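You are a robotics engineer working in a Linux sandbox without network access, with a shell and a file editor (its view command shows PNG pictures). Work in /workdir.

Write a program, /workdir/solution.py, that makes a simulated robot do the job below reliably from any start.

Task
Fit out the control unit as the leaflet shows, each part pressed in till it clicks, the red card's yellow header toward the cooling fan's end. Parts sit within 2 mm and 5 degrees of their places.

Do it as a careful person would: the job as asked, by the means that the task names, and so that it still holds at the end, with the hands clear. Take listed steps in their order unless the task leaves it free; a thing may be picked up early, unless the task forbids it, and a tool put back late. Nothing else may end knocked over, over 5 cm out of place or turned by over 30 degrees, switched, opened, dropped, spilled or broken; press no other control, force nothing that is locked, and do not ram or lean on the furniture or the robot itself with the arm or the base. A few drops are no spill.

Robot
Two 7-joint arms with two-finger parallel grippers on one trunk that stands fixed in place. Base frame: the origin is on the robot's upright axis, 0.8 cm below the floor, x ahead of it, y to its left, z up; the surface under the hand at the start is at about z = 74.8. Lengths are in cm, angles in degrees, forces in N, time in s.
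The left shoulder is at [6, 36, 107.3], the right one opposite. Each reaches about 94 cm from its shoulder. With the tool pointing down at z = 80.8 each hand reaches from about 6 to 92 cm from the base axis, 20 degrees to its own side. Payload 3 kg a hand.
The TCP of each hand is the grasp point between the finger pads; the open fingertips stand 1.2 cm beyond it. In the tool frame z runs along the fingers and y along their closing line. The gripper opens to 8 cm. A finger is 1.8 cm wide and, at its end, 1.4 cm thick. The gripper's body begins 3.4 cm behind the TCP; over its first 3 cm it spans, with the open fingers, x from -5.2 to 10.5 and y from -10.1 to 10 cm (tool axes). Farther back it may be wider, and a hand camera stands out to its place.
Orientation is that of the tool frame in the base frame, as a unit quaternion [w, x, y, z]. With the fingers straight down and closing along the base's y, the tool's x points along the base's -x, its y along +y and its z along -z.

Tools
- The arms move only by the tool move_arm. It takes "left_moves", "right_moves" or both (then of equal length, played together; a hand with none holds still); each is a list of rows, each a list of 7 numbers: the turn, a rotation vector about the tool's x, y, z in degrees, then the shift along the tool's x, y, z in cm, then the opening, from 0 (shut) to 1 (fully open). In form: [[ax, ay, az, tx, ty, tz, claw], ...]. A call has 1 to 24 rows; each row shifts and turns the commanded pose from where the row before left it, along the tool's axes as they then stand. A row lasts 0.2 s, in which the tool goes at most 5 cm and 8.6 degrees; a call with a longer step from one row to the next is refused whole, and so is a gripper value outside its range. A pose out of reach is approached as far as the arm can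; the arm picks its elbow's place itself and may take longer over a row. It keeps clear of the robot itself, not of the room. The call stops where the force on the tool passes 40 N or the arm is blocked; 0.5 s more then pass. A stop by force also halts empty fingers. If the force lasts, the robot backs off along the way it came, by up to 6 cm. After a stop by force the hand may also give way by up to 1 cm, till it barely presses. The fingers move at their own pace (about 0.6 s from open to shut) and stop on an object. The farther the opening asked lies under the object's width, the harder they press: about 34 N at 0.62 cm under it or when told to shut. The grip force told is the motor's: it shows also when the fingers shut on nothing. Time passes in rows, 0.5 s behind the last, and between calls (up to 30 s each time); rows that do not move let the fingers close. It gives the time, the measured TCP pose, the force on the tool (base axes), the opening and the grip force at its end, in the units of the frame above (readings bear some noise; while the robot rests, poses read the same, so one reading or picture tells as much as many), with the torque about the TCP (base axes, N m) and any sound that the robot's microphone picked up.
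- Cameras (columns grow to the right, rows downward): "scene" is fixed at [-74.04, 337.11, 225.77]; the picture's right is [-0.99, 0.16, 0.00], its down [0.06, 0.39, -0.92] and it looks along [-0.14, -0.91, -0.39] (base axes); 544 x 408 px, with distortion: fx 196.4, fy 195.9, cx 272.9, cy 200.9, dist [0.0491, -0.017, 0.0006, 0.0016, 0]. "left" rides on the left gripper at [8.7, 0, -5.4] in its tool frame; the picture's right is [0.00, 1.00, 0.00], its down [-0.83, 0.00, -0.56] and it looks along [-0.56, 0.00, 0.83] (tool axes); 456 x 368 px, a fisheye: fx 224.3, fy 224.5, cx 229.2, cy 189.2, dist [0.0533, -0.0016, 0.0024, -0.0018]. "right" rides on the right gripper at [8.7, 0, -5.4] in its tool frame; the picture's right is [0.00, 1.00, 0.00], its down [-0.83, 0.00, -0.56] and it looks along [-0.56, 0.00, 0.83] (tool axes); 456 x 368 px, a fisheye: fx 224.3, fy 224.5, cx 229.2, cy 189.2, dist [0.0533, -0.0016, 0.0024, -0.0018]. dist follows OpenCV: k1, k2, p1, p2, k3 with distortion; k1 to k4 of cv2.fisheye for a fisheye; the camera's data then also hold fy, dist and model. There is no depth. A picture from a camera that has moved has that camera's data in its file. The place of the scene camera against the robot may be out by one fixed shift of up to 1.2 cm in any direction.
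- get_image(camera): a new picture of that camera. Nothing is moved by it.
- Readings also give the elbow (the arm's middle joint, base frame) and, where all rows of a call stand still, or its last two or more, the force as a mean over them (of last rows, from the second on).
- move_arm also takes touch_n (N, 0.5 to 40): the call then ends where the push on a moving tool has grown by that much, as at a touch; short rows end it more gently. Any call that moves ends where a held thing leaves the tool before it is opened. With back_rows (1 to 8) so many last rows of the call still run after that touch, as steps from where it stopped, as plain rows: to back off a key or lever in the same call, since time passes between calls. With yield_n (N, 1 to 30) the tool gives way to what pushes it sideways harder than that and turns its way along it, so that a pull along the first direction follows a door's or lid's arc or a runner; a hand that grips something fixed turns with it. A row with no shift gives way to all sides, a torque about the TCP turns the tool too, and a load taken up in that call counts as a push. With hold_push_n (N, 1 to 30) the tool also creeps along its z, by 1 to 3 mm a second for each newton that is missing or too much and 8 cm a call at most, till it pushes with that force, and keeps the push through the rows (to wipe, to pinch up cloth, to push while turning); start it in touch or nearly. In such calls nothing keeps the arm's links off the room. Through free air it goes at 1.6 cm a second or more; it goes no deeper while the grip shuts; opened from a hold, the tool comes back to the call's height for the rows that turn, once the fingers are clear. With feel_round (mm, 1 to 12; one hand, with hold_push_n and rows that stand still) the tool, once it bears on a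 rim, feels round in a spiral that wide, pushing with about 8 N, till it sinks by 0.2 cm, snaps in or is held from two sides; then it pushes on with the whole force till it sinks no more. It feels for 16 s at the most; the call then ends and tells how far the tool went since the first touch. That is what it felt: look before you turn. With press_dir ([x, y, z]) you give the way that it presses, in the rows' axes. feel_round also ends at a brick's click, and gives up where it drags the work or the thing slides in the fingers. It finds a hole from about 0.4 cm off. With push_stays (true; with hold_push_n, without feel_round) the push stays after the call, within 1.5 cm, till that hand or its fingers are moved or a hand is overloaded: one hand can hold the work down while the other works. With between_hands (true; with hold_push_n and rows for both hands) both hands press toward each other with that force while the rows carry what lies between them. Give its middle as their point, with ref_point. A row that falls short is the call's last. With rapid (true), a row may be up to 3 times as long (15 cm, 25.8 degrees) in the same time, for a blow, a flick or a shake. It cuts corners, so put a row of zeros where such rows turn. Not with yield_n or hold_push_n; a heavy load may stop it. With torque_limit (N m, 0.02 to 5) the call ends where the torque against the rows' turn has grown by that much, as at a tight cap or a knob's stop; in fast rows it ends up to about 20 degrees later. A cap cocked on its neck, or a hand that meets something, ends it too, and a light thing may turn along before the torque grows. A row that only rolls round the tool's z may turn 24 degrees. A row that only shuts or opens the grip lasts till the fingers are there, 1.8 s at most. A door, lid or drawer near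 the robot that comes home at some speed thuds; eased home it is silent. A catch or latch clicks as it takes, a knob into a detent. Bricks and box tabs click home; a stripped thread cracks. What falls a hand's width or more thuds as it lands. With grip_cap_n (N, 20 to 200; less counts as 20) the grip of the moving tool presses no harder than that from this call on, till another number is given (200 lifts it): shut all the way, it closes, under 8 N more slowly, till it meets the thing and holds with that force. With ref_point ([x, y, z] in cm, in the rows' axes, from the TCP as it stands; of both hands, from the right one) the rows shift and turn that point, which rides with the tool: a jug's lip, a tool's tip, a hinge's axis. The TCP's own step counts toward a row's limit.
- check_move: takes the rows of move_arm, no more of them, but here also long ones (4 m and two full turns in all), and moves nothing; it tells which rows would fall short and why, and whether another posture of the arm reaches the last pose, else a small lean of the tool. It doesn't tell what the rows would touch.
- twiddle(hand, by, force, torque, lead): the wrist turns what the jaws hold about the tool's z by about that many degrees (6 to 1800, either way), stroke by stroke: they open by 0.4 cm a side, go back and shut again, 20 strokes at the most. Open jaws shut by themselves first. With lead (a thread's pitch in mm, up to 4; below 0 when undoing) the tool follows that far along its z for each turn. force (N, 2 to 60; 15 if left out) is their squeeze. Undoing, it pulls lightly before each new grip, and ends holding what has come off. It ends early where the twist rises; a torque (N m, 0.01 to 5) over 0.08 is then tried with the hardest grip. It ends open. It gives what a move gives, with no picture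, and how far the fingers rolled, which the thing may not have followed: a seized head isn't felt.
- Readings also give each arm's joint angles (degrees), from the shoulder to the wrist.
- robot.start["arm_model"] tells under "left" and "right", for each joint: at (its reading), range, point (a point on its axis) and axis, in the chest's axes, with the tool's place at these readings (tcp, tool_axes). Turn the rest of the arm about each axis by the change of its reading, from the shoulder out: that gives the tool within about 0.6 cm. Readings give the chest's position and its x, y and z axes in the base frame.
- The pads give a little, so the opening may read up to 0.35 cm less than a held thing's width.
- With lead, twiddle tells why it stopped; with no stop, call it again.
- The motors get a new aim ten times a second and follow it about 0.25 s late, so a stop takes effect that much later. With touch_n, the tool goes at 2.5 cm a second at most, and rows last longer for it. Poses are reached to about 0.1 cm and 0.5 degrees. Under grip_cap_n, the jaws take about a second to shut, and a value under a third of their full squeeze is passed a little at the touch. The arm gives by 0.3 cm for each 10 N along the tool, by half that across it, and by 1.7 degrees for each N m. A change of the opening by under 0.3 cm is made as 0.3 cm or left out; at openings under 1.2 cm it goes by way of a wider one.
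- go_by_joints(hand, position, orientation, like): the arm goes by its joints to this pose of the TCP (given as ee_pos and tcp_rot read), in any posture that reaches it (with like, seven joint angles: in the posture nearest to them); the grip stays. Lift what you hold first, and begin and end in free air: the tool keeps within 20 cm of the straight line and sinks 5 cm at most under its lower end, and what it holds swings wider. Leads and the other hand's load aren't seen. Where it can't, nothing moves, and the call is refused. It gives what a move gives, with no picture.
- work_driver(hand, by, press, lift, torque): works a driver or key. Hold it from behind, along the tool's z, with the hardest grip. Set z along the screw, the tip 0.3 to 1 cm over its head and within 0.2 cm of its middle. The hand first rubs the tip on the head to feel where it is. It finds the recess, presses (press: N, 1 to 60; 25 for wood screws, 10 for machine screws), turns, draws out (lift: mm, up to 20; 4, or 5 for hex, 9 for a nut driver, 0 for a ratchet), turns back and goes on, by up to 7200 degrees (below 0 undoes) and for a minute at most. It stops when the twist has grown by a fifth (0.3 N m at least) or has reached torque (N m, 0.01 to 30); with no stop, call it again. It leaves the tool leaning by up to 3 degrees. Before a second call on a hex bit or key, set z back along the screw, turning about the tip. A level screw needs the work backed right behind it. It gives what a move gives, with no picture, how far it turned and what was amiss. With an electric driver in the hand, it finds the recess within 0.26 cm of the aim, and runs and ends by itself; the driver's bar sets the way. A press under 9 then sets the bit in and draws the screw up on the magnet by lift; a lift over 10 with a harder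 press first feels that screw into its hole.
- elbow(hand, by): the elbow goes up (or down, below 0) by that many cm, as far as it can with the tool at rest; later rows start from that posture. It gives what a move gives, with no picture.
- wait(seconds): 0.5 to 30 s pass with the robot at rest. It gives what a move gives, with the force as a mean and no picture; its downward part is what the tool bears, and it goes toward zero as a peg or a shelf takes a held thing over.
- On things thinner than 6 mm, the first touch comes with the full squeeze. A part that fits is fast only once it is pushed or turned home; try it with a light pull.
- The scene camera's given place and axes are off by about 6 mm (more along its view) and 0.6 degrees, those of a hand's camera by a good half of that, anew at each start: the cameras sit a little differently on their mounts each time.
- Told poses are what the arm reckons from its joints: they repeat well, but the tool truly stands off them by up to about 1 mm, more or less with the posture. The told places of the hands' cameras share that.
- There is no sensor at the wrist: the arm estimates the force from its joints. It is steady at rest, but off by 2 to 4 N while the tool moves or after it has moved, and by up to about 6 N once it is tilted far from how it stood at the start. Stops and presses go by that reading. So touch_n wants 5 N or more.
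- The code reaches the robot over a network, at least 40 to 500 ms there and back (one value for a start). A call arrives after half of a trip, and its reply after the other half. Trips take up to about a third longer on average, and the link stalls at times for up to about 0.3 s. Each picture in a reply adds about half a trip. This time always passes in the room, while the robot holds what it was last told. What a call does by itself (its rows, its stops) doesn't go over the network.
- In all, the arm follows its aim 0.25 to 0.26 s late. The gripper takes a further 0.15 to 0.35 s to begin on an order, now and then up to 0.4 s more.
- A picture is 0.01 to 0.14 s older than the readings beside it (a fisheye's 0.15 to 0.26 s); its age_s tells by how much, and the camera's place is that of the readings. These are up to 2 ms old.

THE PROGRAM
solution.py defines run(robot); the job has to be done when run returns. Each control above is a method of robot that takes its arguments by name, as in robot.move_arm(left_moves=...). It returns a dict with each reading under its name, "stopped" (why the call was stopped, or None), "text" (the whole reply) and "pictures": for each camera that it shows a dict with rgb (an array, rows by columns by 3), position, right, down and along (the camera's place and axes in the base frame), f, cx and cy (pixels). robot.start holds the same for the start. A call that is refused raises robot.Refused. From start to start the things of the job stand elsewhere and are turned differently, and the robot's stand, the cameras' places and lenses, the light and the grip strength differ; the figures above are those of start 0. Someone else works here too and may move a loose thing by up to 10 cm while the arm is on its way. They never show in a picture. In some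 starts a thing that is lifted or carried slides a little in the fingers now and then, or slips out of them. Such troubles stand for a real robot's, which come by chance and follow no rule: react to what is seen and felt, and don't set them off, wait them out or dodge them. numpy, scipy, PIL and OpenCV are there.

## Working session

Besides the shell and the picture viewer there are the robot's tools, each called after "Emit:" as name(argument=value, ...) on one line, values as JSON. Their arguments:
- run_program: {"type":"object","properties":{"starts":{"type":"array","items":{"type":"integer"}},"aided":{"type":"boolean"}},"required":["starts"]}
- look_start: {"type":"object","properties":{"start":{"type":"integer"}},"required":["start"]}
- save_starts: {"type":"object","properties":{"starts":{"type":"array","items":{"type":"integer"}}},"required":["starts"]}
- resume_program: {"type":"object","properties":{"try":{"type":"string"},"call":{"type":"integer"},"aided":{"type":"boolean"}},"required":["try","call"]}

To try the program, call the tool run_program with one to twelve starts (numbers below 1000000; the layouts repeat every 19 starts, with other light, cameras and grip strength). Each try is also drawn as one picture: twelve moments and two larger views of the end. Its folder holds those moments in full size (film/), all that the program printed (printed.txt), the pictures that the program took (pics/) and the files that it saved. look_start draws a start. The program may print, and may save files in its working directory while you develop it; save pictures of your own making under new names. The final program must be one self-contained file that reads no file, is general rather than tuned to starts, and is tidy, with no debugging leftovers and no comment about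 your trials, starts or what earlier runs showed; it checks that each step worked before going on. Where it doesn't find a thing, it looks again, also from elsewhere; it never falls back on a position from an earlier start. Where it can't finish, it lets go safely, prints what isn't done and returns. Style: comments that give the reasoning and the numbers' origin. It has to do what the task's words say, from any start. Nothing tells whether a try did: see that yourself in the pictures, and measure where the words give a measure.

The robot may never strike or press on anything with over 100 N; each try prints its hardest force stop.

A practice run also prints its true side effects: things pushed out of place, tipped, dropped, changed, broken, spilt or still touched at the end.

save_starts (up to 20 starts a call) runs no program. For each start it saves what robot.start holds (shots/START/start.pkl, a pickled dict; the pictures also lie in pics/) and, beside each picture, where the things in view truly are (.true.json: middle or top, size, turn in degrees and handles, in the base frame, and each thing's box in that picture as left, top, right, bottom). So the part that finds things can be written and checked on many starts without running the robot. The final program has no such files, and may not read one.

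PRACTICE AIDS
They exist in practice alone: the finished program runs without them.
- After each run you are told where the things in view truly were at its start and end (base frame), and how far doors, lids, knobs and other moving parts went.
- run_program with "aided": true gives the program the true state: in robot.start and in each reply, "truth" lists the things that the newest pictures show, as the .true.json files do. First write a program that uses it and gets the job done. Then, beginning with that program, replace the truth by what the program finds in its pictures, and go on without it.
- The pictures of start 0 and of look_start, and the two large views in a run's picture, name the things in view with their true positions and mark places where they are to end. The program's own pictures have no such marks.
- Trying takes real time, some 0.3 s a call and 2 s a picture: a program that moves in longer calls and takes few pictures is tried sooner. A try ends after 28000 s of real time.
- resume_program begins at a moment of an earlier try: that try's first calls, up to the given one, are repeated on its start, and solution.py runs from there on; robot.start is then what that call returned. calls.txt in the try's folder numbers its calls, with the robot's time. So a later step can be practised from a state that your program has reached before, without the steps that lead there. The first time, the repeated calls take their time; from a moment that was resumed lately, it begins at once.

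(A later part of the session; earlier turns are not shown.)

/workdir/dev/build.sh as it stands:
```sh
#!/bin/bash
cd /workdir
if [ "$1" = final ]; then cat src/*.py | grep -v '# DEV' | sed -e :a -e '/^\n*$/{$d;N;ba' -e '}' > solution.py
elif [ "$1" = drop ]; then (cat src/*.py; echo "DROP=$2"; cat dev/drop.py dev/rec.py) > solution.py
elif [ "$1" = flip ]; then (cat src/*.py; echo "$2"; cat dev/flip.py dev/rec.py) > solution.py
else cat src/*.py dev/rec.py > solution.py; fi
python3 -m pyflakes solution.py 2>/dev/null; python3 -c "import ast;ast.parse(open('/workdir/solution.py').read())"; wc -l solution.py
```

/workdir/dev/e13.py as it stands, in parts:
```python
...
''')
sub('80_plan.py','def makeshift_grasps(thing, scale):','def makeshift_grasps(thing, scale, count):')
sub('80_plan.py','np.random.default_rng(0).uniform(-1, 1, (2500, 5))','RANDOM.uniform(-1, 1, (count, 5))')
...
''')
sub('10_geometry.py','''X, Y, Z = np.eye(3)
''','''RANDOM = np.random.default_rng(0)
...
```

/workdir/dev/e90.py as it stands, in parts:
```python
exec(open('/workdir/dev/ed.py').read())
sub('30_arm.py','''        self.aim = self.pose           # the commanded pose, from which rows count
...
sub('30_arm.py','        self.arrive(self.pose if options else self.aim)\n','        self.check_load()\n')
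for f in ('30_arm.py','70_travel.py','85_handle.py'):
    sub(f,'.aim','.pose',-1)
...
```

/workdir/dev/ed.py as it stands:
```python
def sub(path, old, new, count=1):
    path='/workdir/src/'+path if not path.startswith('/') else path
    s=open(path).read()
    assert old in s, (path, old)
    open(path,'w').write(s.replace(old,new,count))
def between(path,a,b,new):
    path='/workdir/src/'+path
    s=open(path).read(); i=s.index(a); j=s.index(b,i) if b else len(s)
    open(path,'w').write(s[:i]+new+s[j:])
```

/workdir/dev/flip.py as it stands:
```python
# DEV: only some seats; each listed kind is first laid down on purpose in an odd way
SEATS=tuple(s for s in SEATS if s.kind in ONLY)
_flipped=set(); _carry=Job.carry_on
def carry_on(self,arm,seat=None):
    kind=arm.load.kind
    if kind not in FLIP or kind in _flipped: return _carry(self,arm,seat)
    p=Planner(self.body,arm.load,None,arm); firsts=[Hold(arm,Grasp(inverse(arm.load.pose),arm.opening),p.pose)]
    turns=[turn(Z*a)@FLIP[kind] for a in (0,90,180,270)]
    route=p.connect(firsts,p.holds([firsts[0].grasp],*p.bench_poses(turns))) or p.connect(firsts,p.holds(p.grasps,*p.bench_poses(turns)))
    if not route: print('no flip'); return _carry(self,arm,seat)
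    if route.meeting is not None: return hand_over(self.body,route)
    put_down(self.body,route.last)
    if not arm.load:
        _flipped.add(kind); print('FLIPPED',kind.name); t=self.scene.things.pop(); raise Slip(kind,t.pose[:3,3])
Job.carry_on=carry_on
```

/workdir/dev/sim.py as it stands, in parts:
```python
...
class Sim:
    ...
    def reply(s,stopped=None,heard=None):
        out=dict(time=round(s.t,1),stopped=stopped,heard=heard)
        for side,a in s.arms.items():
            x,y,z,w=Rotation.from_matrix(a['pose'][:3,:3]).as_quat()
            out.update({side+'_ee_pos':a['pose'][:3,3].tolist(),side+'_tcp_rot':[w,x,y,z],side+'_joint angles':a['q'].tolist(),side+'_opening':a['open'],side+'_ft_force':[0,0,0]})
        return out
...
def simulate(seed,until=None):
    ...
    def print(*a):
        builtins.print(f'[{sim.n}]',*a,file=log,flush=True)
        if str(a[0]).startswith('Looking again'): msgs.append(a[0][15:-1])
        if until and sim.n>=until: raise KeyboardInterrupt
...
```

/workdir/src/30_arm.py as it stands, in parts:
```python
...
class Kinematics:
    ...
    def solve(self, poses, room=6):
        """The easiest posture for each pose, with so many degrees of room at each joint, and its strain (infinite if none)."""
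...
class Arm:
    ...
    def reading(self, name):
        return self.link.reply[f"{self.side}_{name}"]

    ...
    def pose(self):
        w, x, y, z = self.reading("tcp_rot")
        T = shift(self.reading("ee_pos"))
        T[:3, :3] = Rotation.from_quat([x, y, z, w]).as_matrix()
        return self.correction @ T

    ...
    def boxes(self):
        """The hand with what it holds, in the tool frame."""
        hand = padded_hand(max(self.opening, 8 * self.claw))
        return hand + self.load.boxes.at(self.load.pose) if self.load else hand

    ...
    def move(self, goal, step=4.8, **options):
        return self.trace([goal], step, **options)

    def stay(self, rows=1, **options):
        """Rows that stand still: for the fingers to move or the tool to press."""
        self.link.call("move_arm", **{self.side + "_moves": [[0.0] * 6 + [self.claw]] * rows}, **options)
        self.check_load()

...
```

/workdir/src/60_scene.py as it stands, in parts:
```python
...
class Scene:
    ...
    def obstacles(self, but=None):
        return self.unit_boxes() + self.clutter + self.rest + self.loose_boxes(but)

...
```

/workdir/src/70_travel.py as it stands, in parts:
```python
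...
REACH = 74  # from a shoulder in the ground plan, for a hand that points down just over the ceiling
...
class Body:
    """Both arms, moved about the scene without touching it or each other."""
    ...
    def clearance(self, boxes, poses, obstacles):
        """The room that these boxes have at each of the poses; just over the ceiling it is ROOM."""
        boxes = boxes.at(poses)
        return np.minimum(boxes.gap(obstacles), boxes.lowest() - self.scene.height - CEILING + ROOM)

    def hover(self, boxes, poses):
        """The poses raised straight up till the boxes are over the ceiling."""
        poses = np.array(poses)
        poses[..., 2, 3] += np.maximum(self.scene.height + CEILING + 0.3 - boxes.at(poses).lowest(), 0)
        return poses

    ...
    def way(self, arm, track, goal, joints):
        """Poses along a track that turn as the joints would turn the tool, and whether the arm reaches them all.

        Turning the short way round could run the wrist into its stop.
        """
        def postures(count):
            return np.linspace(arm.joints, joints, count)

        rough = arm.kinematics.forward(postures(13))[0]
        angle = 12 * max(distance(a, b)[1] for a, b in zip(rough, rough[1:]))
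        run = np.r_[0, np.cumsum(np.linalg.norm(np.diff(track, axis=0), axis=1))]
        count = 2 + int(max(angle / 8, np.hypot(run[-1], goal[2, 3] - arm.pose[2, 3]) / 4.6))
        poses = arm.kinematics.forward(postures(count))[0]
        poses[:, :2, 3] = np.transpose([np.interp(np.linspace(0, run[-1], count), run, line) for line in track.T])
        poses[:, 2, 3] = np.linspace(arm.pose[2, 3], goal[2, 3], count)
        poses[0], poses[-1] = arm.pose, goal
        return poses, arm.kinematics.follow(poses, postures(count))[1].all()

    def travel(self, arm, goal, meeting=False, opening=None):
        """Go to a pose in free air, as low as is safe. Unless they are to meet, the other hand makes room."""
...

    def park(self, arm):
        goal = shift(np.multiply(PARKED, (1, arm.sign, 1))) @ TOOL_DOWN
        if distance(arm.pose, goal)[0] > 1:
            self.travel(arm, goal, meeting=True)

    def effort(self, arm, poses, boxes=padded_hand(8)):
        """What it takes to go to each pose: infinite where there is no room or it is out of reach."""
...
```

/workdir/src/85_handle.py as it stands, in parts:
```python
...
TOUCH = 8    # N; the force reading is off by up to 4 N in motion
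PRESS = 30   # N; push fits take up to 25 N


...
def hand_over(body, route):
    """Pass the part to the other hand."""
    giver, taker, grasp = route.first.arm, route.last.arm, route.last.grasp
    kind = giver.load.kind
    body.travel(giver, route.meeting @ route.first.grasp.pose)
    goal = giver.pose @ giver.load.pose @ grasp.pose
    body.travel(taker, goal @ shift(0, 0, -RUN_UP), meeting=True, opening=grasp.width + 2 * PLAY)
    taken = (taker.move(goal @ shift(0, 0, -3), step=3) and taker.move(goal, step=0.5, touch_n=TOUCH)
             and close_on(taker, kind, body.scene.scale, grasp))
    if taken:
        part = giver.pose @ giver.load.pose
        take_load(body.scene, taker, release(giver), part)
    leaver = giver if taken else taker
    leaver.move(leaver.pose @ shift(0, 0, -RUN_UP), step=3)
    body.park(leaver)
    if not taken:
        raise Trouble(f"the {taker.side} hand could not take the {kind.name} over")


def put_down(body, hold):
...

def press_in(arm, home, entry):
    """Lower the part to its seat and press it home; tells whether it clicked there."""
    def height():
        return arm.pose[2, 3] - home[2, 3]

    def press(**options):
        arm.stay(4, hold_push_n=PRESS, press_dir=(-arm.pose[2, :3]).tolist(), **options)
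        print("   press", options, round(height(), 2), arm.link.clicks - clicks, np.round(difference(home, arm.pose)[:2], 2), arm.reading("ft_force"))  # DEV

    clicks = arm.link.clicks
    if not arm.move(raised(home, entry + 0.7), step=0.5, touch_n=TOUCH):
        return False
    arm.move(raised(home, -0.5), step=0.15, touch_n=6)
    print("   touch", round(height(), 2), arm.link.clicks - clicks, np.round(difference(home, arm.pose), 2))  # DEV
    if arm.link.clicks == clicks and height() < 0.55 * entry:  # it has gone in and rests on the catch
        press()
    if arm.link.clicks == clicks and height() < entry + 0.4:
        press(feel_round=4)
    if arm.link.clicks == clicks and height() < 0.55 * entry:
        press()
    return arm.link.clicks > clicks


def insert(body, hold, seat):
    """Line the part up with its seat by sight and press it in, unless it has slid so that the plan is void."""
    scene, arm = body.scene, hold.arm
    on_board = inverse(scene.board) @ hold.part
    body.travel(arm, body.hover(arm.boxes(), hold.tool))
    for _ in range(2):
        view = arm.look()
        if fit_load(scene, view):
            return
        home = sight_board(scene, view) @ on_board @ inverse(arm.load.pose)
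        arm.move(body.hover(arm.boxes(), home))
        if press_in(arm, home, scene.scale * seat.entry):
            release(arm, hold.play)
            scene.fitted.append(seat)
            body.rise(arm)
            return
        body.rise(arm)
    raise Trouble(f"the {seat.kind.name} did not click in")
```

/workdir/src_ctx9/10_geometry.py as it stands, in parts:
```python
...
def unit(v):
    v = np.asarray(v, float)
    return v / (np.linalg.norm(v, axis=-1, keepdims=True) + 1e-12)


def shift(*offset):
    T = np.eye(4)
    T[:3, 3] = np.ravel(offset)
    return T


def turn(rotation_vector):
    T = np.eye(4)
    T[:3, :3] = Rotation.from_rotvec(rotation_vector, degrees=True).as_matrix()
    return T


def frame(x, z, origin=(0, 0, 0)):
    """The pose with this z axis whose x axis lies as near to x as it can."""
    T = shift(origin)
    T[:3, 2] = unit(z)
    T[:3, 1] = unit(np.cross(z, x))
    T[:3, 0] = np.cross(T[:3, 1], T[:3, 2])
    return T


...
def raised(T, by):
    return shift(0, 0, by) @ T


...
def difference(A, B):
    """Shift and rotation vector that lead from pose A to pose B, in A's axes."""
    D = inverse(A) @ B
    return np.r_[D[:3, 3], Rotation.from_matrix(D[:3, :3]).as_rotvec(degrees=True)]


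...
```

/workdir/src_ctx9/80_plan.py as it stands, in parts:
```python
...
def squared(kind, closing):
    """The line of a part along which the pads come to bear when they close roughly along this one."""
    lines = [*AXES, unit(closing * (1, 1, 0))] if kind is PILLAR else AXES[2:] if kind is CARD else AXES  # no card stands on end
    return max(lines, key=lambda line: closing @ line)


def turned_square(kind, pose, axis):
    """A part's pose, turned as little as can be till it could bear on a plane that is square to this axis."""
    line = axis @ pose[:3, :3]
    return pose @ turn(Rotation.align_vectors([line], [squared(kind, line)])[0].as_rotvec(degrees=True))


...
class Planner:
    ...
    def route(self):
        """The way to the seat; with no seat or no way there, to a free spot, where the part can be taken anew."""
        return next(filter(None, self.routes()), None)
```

```bash
cd /workdir && grep -h -B1 -A2 "press {'feel_round': 4} [-0-9.]* 0 " runs/029_*/log.txt | cut -c1-150 | grep -v "^--" | head -60
```

```text
[137]    touch 0.55 0 [ 0.03 -0.02 -0.55 -0.01 -0.08 -0.13]
[138]    press {'feel_round': 4} 0.3 0 [0.2  0.05] [0.1, -1.3, 0.6]
[139]    press {} -0.06 1 [ 0.08 -0.02] [-10.1, -7.2, 25.9]
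[142] The blue relay is in.
[261]    touch 0.58 0 [-0.    0.02 -0.58 -0.19  0.08 -0.18]
[262]    press {'feel_round': 4} 0.25 0 [ 0.   -0.11] [0.7, -1.7, 0.3]
[263]    press {} 0.0 1 [ 0.01 -0.04] [-11.2, 6.5, 28.8]
[266] The orange relay is in.
[94]    touch 0.49 0 [-0.13  0.01 -0.47  0.02 -0.27  0.14]
[95]    press {'feel_round': 4} 0.06 0 [0.06 0.11] [-0.5, 1.3, 2.5]
[96]    press {} -0.07 1 [0.04 0.04] [-11.2, -6.7, 26.9]
[99] The orange relay is in.
[455]    touch 0.58 0 [-0.09  0.07 -0.58  0.2   0.24 -0.1 ]
[456]    press {'feel_round': 4} 0.01 0 [-0.12 -0.01] [-0.1, -0.7, 6.0]
[457]    press {} -0.17 1 [0.13 0.01] [-5.2, 7.3, 29.5]
[460] The board pillar is in.
[221]    touch 0.4 0 [ 0.12  0.06 -0.4   0.1   0.23  0.32]
[222]    press {'feel_round': 4} 0.05 0 [0.06 0.01] [0.6, -0.1, 1.1]
[223]    press {} 0.03 0 [ 0.11 -0.  ] [-9.7, -10.0, 28.4]
[227]    load right 0.55 0.55 [-0.1  -0.01 -0.12] [ 0.1 -0.6 -0. ]
[230]    touch 0.3 0 [ 0.02 -0.03 -0.3  -0.09  0.12 -0.04]
[231]    press {'feel_round': 4} 0.16 0 [-0.05  0.07] [2.1, 1.2, -0.1]
[232]    press {} 0.15 0 [-0.01  0.05] [-7.8, -9.4, 31.3]
[234] Looking again: the cooling fan did not click in.
[92]    touch 0.52 0 [-0.32  0.04 -0.42  0.42 -0.34 -0.04]
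[93]    press {'feel_round': 4} 0.05 0 [-0.08 -0.23] [0.4, 2.6, -2.5]
[94]    press {} -0.06 1 [-0.01 -0.18] [-7.6, 5.6, 28.0]
[97] The orange relay is in.
[374]    touch 0.75 0 [-0.07 -0.03 -0.75 -0.05  0.01  0.18]
[375]    press {'feel_round': 4} 0.36 0 [-0.03  0.05] [0.0, 1.1, 0.7]
[376]    press {} 0.16 1 [-0.06  0.02] [-10.6, -10.7, 28.2]
[379] The blue fuse is in.
[94]    touch 0.51 0 [-0.22  0.01 -0.47 -0.18 -0.1   0.32]
[95]    press {'feel_round': 4} 0.26 0 [-0.01  0.06] [-0.1, -2.6, 0.6]
[96]    press {} -0.02 1 [0.01 0.02] [-8.9, -4.7, 27.1]
[99] The orange relay is in.
[253]    touch 0.97 0 [ 0.55 -0.   -0.81  0.14 -0.25  0.24]
[254]    press {'feel_round': 4} 0.41 0 [ 0.13 -0.05] [1.6, -0.1, -1.0]
[255]    press {} 0.12 1 [0.03 0.  ] [-12.7, -6.1, 25.7]
[258] The orange relay is in.
[92]    touch 0.62 0 [ 0.43 -0.02 -0.45  0.02  0.26 -0.27]
[93]    press {'feel_round': 4} 0.33 0 [0.22 0.11] [0.9, 0.7, -1.0]
[94]    press {} -0.02 1 [-0.04  0.03] [-11.0, -8.7, 24.6]
[97] The orange relay is in.
[164]    touch 0.74 0 [-0.12 -0.02 -0.74  0.24  0.01 -0.11]
[165]    press {'feel_round': 4} 0.15 0 [0.25 0.02] [0.2, 2.3, 0.6]
[166]    press {} 0.07 1 [ 0.22 -0.  ] [-9.0, -5.7, 30.0]
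[169] The orange relay is in.
```

```bash
cd /workdir && cat > dev/e91.py <<'EOF'
exec(open('/workdir/dev/ed.py').read())
sub('85_handle.py','PRESS = 30   # N; push fits take up to 25 N\n','PRESS = 30   # N; push fits take up to 25 N\n')
between('85_handle.py','def press_in(','def insert(','''def press_in(arm, home, entry):
    """Lower the part to its seat, feel for the way in if it bears on the rim, and press; tells whether it clicked."""
    def height():
        return arm.pose[2, 3] - home[2, 3]

    def push(force, rows, **options):
        arm.stay(rows, hold_push_n=force, press_dir=(-arm.pose[2, :3]).tolist(), **options)
        print("   press", options, round(height(), 2), arm.link.clicks - clicks, np.round(difference(home, arm.pose)[:2], 2), arm.reading("ft_force"))  # DEV

    clicks = arm.link.clicks
    if not arm.move(raised(home, entry + 0.7), step=0.5, touch_n=TOUCH):
        return False
    arm.move(raised(home, -0.5), step=0.15, touch_n=6)
    print("   touch", round(height(), 2), arm.link.clicks - clicks, np.round(difference(home, arm.pose), 2))  # DEV
    if arm.link.clicks == clicks and height() < 0.55 * entry:  # it has gone in and rests on the catch
        push(PRESS, 5)
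    if arm.link.clicks == clicks and height() < entry + 0.4:
        push(PRESS / 2, 4, feel_round=4)  # the whole force is kept for a straight push, where nothing can wedge
        if arm.link.clicks == clicks and (height() < 0.55 * entry or "sank" in (arm.link.reply["stopped"] or "")):
            push(PRESS, 7)
    return arm.link.clicks > clicks


''')
sub('85_handle.py','''    body.travel(giver, route.meeting @ route.first.grasp.pose)
''','''    offer = route.meeting @ route.first.grasp.pose
    body.carry_flat(giver, offer, route.first.tool)
    body.travel(giver, offer)
''')
sub('85_handle.py','''could not take the {kind.name} over")
''','''could not take the {kind.name} over")
    body.carry_flat(taker, taker.pose, route.last.tool)
''')
sub('70_travel.py','''    def park(self, arm):''','''    def carry_flat(self, arm, spot, flat):
        """Bring the load low over a spot, if the arm can, with the tool leaning as in a pose in which the load lies flat.

        A part that slips while it travels aslant lands on an edge and tumbles far, so it is tipped only on the spot.
        """
        goal = spot @ turn_between(flat[2, :3], spot[2, :3])
        goal = self.hover(arm.boxes(), raised(goal, self.scene.height - goal[2, 3]))
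        if self.effort(arm, goal[None], arm.boxes())[0] < 8:
            self.travel(arm, goal)
        else: print("   not flat", arm.side, self.effort(arm, goal[None], arm.boxes()))  # DEV

    def park(self, arm):''')
sub('70_travel.py','arm.pose[2, 3]) / 4.6))','arm.pose[2, 3]) / (3 if arm.load else 4.6)))')
sub('10_geometry.py','''def frame(x, z''','''def turn_between(a, b):
    """The least turn that takes one direction to another."""
    return turn(Rotation.align_vectors([b], [a])[0].as_rotvec(degrees=True))


def frame(x, z''')
sub('80_plan.py','return pose @ turn(Rotation.align_vectors([line], [squared(kind, line)])[0].as_rotvec(degrees=True))','return pose @ turn_between(squared(kind, line), line)')
EOF
python3 dev/e91.py; grep -n "align_vectors" src/*; sed -n 105,145p dev/sim.py | cut -c1-260; tail -32 dev/sim.py | cut -c1-220
```

```text
src/10_geometry.py:61:    return turn(Rotation.align_vectors([b], [a])[0].as_rotvec(degrees=True))
        a['q']=q; a['pose']=a['kin'].forward(q)[0][0]
        if a['held'] and not a['held'][0].seat: a['held'][0].pose=a['pose']@a['held'][1]
    def move_arm(s,touch_n=None,hold_push_n=None,press_dir=None,feel_round=None,**moves):
        s.tick(); count=len(next(iter(moves.values()))); s.t+=.5+.2*count; assert 0<count<=24
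        for i in range(count):
            for name,rows in moves.items():
                a=s.arms[name[:-6]]; row=np.array(rows[i]); assert np.linalg.norm(row[:3])<=8.6 and np.linalg.norm(row[3:6])<=5 and 0<=row[6]<=1
                s.grip(a,8*row[6])
                if hold_push_n and a['held'] and not a['held'][0].seat:
                    p,pose=a['held']
                    for seat in [x for x in SEATS if x.kind is p.kind and all(q.seat is not x for q in s.parts)]:
                        for S in symmetries(p.kind):
                            home=s.board@seated_pose(seat,s.k)@S; d=difference(home,p.pose)
                            if np.hypot(*d[:2])<.4 and d[2]<1.1 and np.hypot(*d[3:5])<6 and abs(d[5])<(16 if p.kind is PILLAR else 6):
                                s.put(a,a['kin'].follow((home@inverse(pose))[None],a['q'])[0][0]); a['aim']=a['pose']; p.pose,p.seat=home,seat; return s.reply(None,'snap')
                if not row[:6].any(): continue
                was=s.contact(a); q0=a['q']; a['aim']=a['aim']@shift(row[3:6])@turn(row[:3])
                q,ok=a['kin'].follow(a['aim'][None],q0,True,13); s.put(a,q[0]); hit=s.contact(a)
                if hit and not was:
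                    q1=a['q']; lo,hi=0,1
                    for _ in range(4):
                        s.put(a,q0+(q1-q0)*(lo+hi)/2); lo,hi=(lo,(lo+hi)/2) if s.contact(a) else ((lo+hi)/2,hi)
                    s.put(a,q0+(q1-q0)*lo)
                    for b in s.arms.values(): b['aim']=b['pose']
                    if not touch_n: s.note('COLLISION',hit,name,a['pose'][:3,3])
                    return s.reply('force')
                if s.due and a['held'] and not a['held'][0].seat and len(s.holders(a['held'][0]))==1 and s.rng.random()<.03:
                    p=a['held'][0]; s.due-=1; a['held'],a['open'],a['aim']=None,0.,a['pose']; s.fall(p,True); s.note('slip',p.kind.name,p.pose[:3,3]); return s.reply('the held thing left the tool')
        for name in moves:
            a=s.arms[name[:-6]]
            if (distance(a['aim'],a['pose'])>(.3,1.2)).any(): a['aim']=a['pose']
        return s.reply()
    def go_by_joints(s,hand,position,orientation,like):
        s.tick(); a=s.arms[hand]; G=shift(position); G[:3,:3]=Rotation.from_quat(np.roll(orientation,-1)).as_matrix(); q,ok=a['kin'].follow(G[None],like)
        if not ok[0]: raise s.Refused()
        s.put(a,q[0]); a['aim']=G; s.t+=3; return s.reply()
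    def wait(s,seconds): s.tick(); s.t+=seconds; return s.reply()
    def get_image(s,camera):
        s.tick(); a=s.arms[camera]; told=a['pose']@a['told']; C=told@a['mount']; eye=C[:3,3]; rays=a['rays']@np.float32(C[:3,:3].T)
        depth=np.float32((s.h-eye[2])/np.minimum(rays[...,2],-1e-3)); Ti=inverse(s.T); q=place(Ti,eye)+rays@Ti[:3,:3].T*depth[...,None]; e=s.extent
        on=(q[...,0]>e[0])&(q[...,0]<e[1])&(q[...,1]>e[2])&(q[...,1]<e[3]); im=np.where(on[...,None],np.float32(COL['bench']),np.float32(COL['floor'])); depth[~on]=1e4
            def marks(P,N,col,kind=p.kind):
                if kind.ways: col[(abs(N[:,1])>.5)&(abs(P[:,2]-.5)<.25)&(abs((P[:,0]/.762+(kind.ways-1)/2+.5)%1-.5)<.3)&(abs(P[:,0])<.381*kind.ways)]=30
                elif kind not in (FAN,CARD,PILLAR):
                    m=(N[:,2]>.5)&(abs(P[:,1])<.2)&(abs(P[:,0])<.33*kind.size[0]); col[m]=.55*col[m]+.45*(20 if kind.colour in('white','yellow') else 235)
            for i,x in enumerate(p.kind.solids): draw(x.shrunk(.25*x.bevel+.15*x.radius*(p.kind is FAN and not i)),p.pose,s.k,None if i else marks)
        for b in s.arms.values():
            H=hand_boxes(b['open'])
            for i in range(8 if b is a else 11): draw(Solid('black' if i in(0,3,8,9) else 'white',H.poses[i,:3,3],2*H.halves[i]-.1),b['pose'],1)
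        im=cv2.GaussianBlur(np.float32(im*a['cast']*a['ring'][...,None]),(0,0),.9)+s.rng.standard_normal(im.shape,np.float32)*1.5
        pic=dict(START['pictures'][camera],rgb=np.clip(im,0,255).astype(np.uint8),position=told[:3,3],right=told[:3,0],down=told[:3,1],along=told[:3,2]); s.pics[s.n]=pic['rgb']
        return dict(pictures={camera:pic})
def simulate(seed,until=None):
    global print,RANDOM,sim,job
    RANDOM=np.random.default_rng(0); log=open(f'/workdir/sim/{seed}.txt','w'); msgs=[]
    def print(*a):
        builtins.print(f'[{sim.n}]',*a,file=log,flush=True)
        if str(a[0]).startswith('Looking again'): msgs.append(a[0][15:-1])
        if until and sim.n>=until: raise KeyboardInterrupt
    sim=Sim(seed,seed%1000>=500,(0,.3)[seed//1000%2]); t=time.time(); init=Job.__init__
    def hook(self,robot):
        global job
        init(self,robot); job=self
    Job.__init__=hook
    try: run(sim)
    except KeyboardInterrupt: print=builtins.print; return
    except Exception: print('CRASH',traceback.format_exc()); msgs.append('CRASH')
    finally: Job.__init__=init
    print=builtins.print; left=[p for p in sim.parts if not p.seat]
    import collections
    print(seed,'ok' if not left else f'FAIL {len(left)}',sim.n,f'{time.time()-t:.0f}s',*sim.events,'|',dict(collections.Counter(msgs)) or '',flush=True)
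if 'sim.py' in sys.argv[0]:
    for seed in sys.argv[1:]: simulate(int(seed))
```

```bash
cd /workdir && dev/build.sh && (timeout 560 python3 dev/sim.py 601 > view/s1.txt 2>&1 & timeout 560 python3 dev/sim.py 1602 > view/s2.txt 2>&1; wait); cut -c1-600 view/s1.txt view/s2.txt; grep -c "not flat" sim/601.txt sim/1602.txt; grep -h "not flat\|swing" sim/601.txt sim/1602.txt | cut -c1-150
```

```text
2337 solution.py
601 ok 781 143s slip moved | {'the board is no longer where it was': 1}
1602 ok 1024 205s moved slip slip moved | {'the red fuse is no longer where it was': 1}
sim/601.txt:8
sim/1602.txt:15
[194]    not flat left [inf]
[516]    not flat right [inf]
[550]    not flat right [inf]
[576]    not flat right [inf]
[659]    not flat right [inf]
[694]    not flat right [inf]
[729]    not flat right [inf]
[771]    not flat right [inf]
[169]    not flat right [inf]
[202]    not flat right [inf]
[263]    not flat right [inf]
[307]    not flat right [inf]
[382]    not flat right [inf]
[424]    not flat right [inf]
[716]    not flat right [inf]
[741]    not flat right [inf]
[783]    not flat right [inf]
[817]    not flat right [inf]
[850]    not flat left [inf]
[909]    not flat right [inf]
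[935]    not flat right [inf]
[980]    not flat right [inf]
[1013]    not flat left [inf]
```

```bash
cd /workdir && cat > dev/e92.py <<'EOF'
exec(open('/workdir/dev/ed.py').read())
between('70_travel.py','    def carry_flat(','    def park(','''    def carry_flat(self, arm, spot, flat):
        """Bring the load low over a spot, or as near as can be, with the tool leaning as in a pose in which the load lies flat.

        A part that slips while it travels aslant lands on an edge and tumbles far, so it is tipped only on the spot.
        """
        goal, out = spot @ turn_between(flat[2, :3], spot[2, :3]), spot[:2, 3] - arm.shoulder[:2]
        for reach in (REACH + 6, REACH, REACH - 6):
            goal[:3, 3] = *(arm.shoulder[:2] + unit(out) * min(np.linalg.norm(out), reach)), self.scene.height
            goal = self.hover(arm.boxes(), goal)
            if self.effort(arm, goal[None], arm.boxes())[0] < 8:
                return self.travel(arm, goal)
        print("   not flat", arm.side, np.round(goal[:3, 3]), np.round(np.linalg.norm(out)), self.clearance(arm.boxes(), goal[None], self.scene.obstacles()))  # DEV

''')
EOF
python3 dev/e92.py; dev/build.sh; cat dev/simmap.py | cut -c1-250; cat dev/sv.py | cut -c1-250
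```

```text
2339 solution.py
import sys; A=sys.argv[1:]; sys.argv=['x']
exec(open('/workdir/dev/t47.py').read()); exec(open('/workdir/dev/sim.py').read().replace("exec(open('/workdir/dev/off.py').read())",""))
ims=[]; ov=overview
def overview(*a):
    global last
    last=ov(*a); return last
for seed,n in zip(A[::2],A[1::2]):
    simulate(int(seed),int(n)); ims.append(ortho(last,job.scene)[40:400,100:660])
sheet(ims,min(2,len(ims)),sc=1.2)
import os; os.environ['OMP_NUM_THREADS']=os.environ['OPENBLAS_NUM_THREADS']='1'
exec(open('/workdir/dev/t47.py').read())
import collections
def surveys(pattern='*'):
    for f in sorted(glob.glob(f'/workdir/dev/surveys/{pattern}.pkl')):
        st,pics,cal,board,scale,fitted=pickle.load(open(f,'rb')); link=Link(FakeRobot(st)); arms={c:Arm(link,c) for c in cal}
        for c in cal: arms[c].mount,arms[c].palette=cal[c]
        vs=[]
        for i,c,p,o in pics: v=View(p,arms[c]); v.opening,v.index=o,i; vs.append(v)
        sc=Scene(); sc.board,sc.scale,sc.fitted=board,scale,[SEATS[j] for j in fitted]
        yield os.path.basename(f)[:-4].replace('start',''),sc,vs
if 'sv.py' in sys.argv[0]:
    for name,sc,vs in surveys(*sys.argv[1:]):
        sc.map_bench(vs); sc.note(vs)
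        want=collections.Counter(s.kind.name for s in SEATS if s not in sc.fitted); got=collections.Counter(t.kind.name for t in sc.things if t.kind)
        f=lambda c:' '.join(f"{k.split()[-1] if 'way' not in k else k[:5]}{n}" for k,n in c.items())
        print(name,*(['MISSING',f(want-got)] if want-got else []),'+',f(got-want),'o',sum(not t.kind for t in sc.things),end=' | ',flush=True)
```

```bash
cd /workdir && (timeout 560 python3 dev/sim.py 601 603 > view/s1.txt 2>&1 & timeout 560 python3 dev/sim.py 1602 1604 > view/s2.txt 2>&1; wait); cut -c1-600 view/s1.txt view/s2.txt; grep  "not flat\|swing" sim/{601,603,1602,1604}.txt | cut -c1-150
```

```text
601 ok 747 153s slip moved | 
603 ok 884 177s slip | {'the hand touched something on its way down to the board pillar': 4}
1602 ok 849 188s moved slip slip moved | 
1604 ok 835 160s slip | 
sim/603.txt:[89]    swing left False True [-111.   38.   97.  122.  -41.   69.    5.] [-12.  -1. -12. 125.  -0.  56. -24.] [0. 0.]
sim/603.txt:[130]    swing left False True [-111.   38.   97.  122.  -41.   69.    5.] [-12.  -1. -12. 125.  -0.  56. -24.] [0. 0.]
sim/1602.txt:[203]    not flat right [55. 12. 85.] 84.0 [2.3]
sim/1604.txt:[87]    not flat left [ 50. -16.  87.] 74.0 [2.3]
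sim/1604.txt:[236]    not flat left [ 50. -15.  87.] 73.0 [2.3]
sim/1604.txt:[341]    swing left False True [-113.   31.   96.  123.  -35.   65.    0.] [-12.  -1. -12. 125.  -0.  56. -24.] [0. 0.]
sim/1604.txt:[378]    not flat left [ 50. -16.  86.] 74.0 [2.3]
sim/1604.txt:[414]    not flat left [ 50. -16.  85.] 74.0 [2.3]
sim/1604.txt:[447]    not flat left [ 50. -16.  85.] 74.0 [2.3]
sim/1604.txt:[561]    not flat left [ 50. -16.  85.] 74.0 [2.3]
```

```bash
cd /workdir && grep -n -B3 "touched" sim/603.txt | cut -c1-170 | head -30; grep -n "slip\|locate" sim/603.txt | cut -c1-170; cat > dev/t94.py <<'EOF'
import sys; A=sys.argv[1:]; sys.argv=['x']
exec(open('/workdir/dev/sim.py').read())
cf=Body.carry_flat
def f(self,arm,spot,flat):
    goal=spot @ turn_between(flat[2, :3], spot[2, :3]); goal[2,3]=self.scene.height; goal=self.hover(arm.boxes(),goal)
    builtins.print(arm.side,np.round(spot[:3,3]),np.round(arm.joints),np.round(arm.kinematics.solve(goal[None])[0]),arm.kinematics.solve(goal[None])[1],np.round(arm.kinematics.solve(spot[None])[0]),arm.kinematics.solve(spot[None])[1])
    cf(self,arm,spot,flat)
Body.carry_flat=f
simulate(int(A[0]),int(A[1]))
EOF
python3 dev/t94.py 1604 130
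```

```text
100-[371]    examine board pillar [ 0.99 -0.9 ] 0.19 0.84
101-[374]    examine board pillar [ 0.99 -0.9 ] 0.34 0.84
102-[377]    pick right 0.96 [ 0.   -0.01  0.01 -1.   -0.    0.  ] 0.0
103:[380] Looking again: the hand touched something on its way down to the board pillar.
--
117-[440]    examine board pillar [ 1.01 -0.95] 0.19 0.65
118-[443]    examine board pillar [ 1.02 -0.95] 0.34 0.67
119-[447]    pick right 0.98 [ 0.   -0.02 -0.01 -0.04 -0.    0.  ] 0.0
120:[450] Looking again: the hand touched something on its way down to the board pillar.
--
145-[544]    examine board pillar [ 1.03 -0.96] 0.24 0.65
146-[547]    examine board pillar [ 1.03 -0.96] 0.37 0.66
147-[551]    pick right 0.96 [ 0.   -0.    0.    0.51  0.   -0.  ] 0.0
148:[554] Looking again: the hand touched something on its way down to the board pillar.
--
151-[578]    examine board pillar [ 1.01 -0.96] 0.26 0.65
152-[581]    examine board pillar [ 1.02 -0.98] 0.38 0.71
153-[584]    pick right 0.63 [ 0.    0.03  0.03  0.59 -0.   -0.  ] 0.0
154:[587] Looking again: the hand touched something on its way down to the board pillar.
163:[635] SIM slip board pillar [ 52.56 -16.04  74.53]
164:[636] Looking for it: the board pillar slipped out of the fingers.
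165:[651]    locate board pillar [29.7 -5.5 80.3] 0.0
right [ 54. -22.  88.] [25. 50.  7. 78. -7. 53. 52.] [[  9.  16.   7. 137.  -4.  27. -70.]] [0.] [[  -2.   14.    8.  135.   65.   48. -137.]] [0.]
left [ 54. -20.  89.] [ 21.  41.  31. 101.  51.  16.  84.] [[  28.   51.   29.   78.  -26.   58. -207.]] [inf] [[ 14.  44.  39. 103.  38.  13.  92.]] [0.]
right [ 54. -22.  88.] [ 14.  26.   8. 119.  -6.  35. -93.] [[ 18.  16.  -1. 137.   1.  27. 106.]] [0.72] [[ -5.  17.   8. 134.  70.  55.  36.]] [0.]
left [ 54. -20.  89.] [  22.   41.   30.  100.   73.   20. -117.] [[ 33.  43.  18.  91.  -2.  36. -43.]] [0.] [[  15.   44.   39.  101.   65.   16. -114.]] [0.]
```

```bash
cd /workdir && cat > dev/e93.py <<'EOF'
exec(open('/workdir/dev/ed.py').read())
between('70_travel.py','        goal, out = spot @','    def park(','''        tipped = shift(0, 0, self.scene.height) @ shift(-spot[:3, 3]) @ spot @ turn_between(flat[2, :3], spot[2, :3])
        ways, homeward = list(itertools.product((0, 6, 12), (0, 45, -45))), unit(arm.shoulder[:2] - spot[:2, 3])
        goals = self.hover(arm.boxes(), [shift(*spot[:2, 3] + short * homeward, 0) @ turn(Z * yaw) @ tipped for short, yaw in ways])
        costs = self.effort(arm, goals, arm.boxes()) + [short / 3 for short, _ in ways]
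        if costs.min() < 12:
            self.travel(arm, goals[costs.argmin()])
        else: print("   not flat", arm.side, np.round(spot[:3, 3]), np.round(costs))  # DEV

''')
EOF
python3 dev/e93.py; dev/build.sh; cat dev/simwhy.py | cut -c1-300; (timeout 560 python3 dev/simwhy.py 603 380 > view/s1.txt 2>&1 & timeout 560 python3 dev/sim.py 1602 1604 > view/s2.txt 2>&1; wait); cut -c1-400 view/s1.txt view/s2.txt; grep  "not flat\|swing" sim/{1602,1604}.txt | cut -c1-150
```

```text
2339 solution.py
import sys; A=sys.argv[1:]; sys.argv=['x']
exec(open('/workdir/dev/sim.py').read())
simulate(int(A[0]),int(A[1])); sc=job.scene
for side,a in sim.arms.items():
    H=hand_boxes(a['open']).at(a['pose']); F=sim.fixed(); O=F+sim.loose([a['held'][0]] if a['held'] else [])
    G=np.array([[H[i:i+1].gap(O[j:j+1]) for j in range(len(O.halves))] for i in range(11)]); i,j=np.unravel_index(G.argmin(),G.shape)
    print(side,a['pose'][:3,3],'hand box',i,'gap',G.min().round(2),'with',j,O.poses[j,:3,3],O.halves[j],'believed',H[i:i+1].gap(sc.obstacles()).round(2))
    if G.min()<.5: print([(t.kind and t.kind.name,t.pose[:3,3].round(1),t.boxes.halves[0]) for t in sc.things if np.linalg.norm(t.pose[:2,3]-O.poses[j,:2,3])<9])
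a,b=sim.arms.values(); print('hands',hand_boxes(a['open']).at(a['pose']).gap(hand_boxes(b['open']).at(b['pose'])),'leaf',sim.leaf[:3,3],sim.leaf[:3,1],sc.clutter.poses[0,:3,3],sc.clutter.poses[0,:3,1],sc.clutter.halves[0])
left [ 61.72  46.   105.27] hand box 0 gap 3.0 with 0 [52.86  1.42 74.49] [14.9   9.44  0.79] believed 3.0
right [ 61.71 -10.   105.28] hand box 0 gap 3.0 with 0 [52.86  1.42 74.49] [14.9   9.44  0.79] believed 3.0
hands 3.0 leaf [69.16 -2.32 73.7 ] [0.31 0.95 0.  ] [80.27 -5.83 79.47] [0.31 0.95 0.  ] [ 7.5  21.64 21.  ]
1602 ok 908 187s moved slip slip moved | {'the board is no longer where it was': 1}
1604 ok 842 165s slip | 
sim/1604.txt:[212]    swing left False True [-111.   39.   97.  122.  -42.   69.    5.] [-12.  -1. -12. 125.  -0.  56. -24.] [0. 0.]
sim/1604.txt:[343]    swing left False True [-113.   31.   96.  123.  -35.   65.    0.] [-12.  -1. -12. 125.  -0.  56. -24.] [0. 0.]
```

```bash
cd /workdir && timeout 400 python3 dev/sim.py 603; n=$(grep -m1 "touched" sim/603.txt | sed 's/^\[\([0-9]*\)\].*/\1/'); [ -n "$n" ] && python3 dev/simwhy.py 603 $n | cut -c1-400
```

```text
603 ok 883 181s slip | {'the hand touched something on its way down to the board pillar': 4}
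left [ 54.01  58.   104.  ] hand box 0 gap 3.0 with 0 [52.86  1.42 74.49] [14.9   9.44  0.79] believed 3.0
right [ 63.28 -43.47  82.74] hand box 0 gap 3.0 with 0 [52.86  1.42 74.49] [14.9   9.44  0.79] believed 3.0
hands 3.0 leaf [69.16 -2.32 73.7 ] [0.31 0.95 0.  ] [80.27 -5.83 79.47] [0.31 0.95 0.  ] [ 7.5  21.64 21.  ]
```

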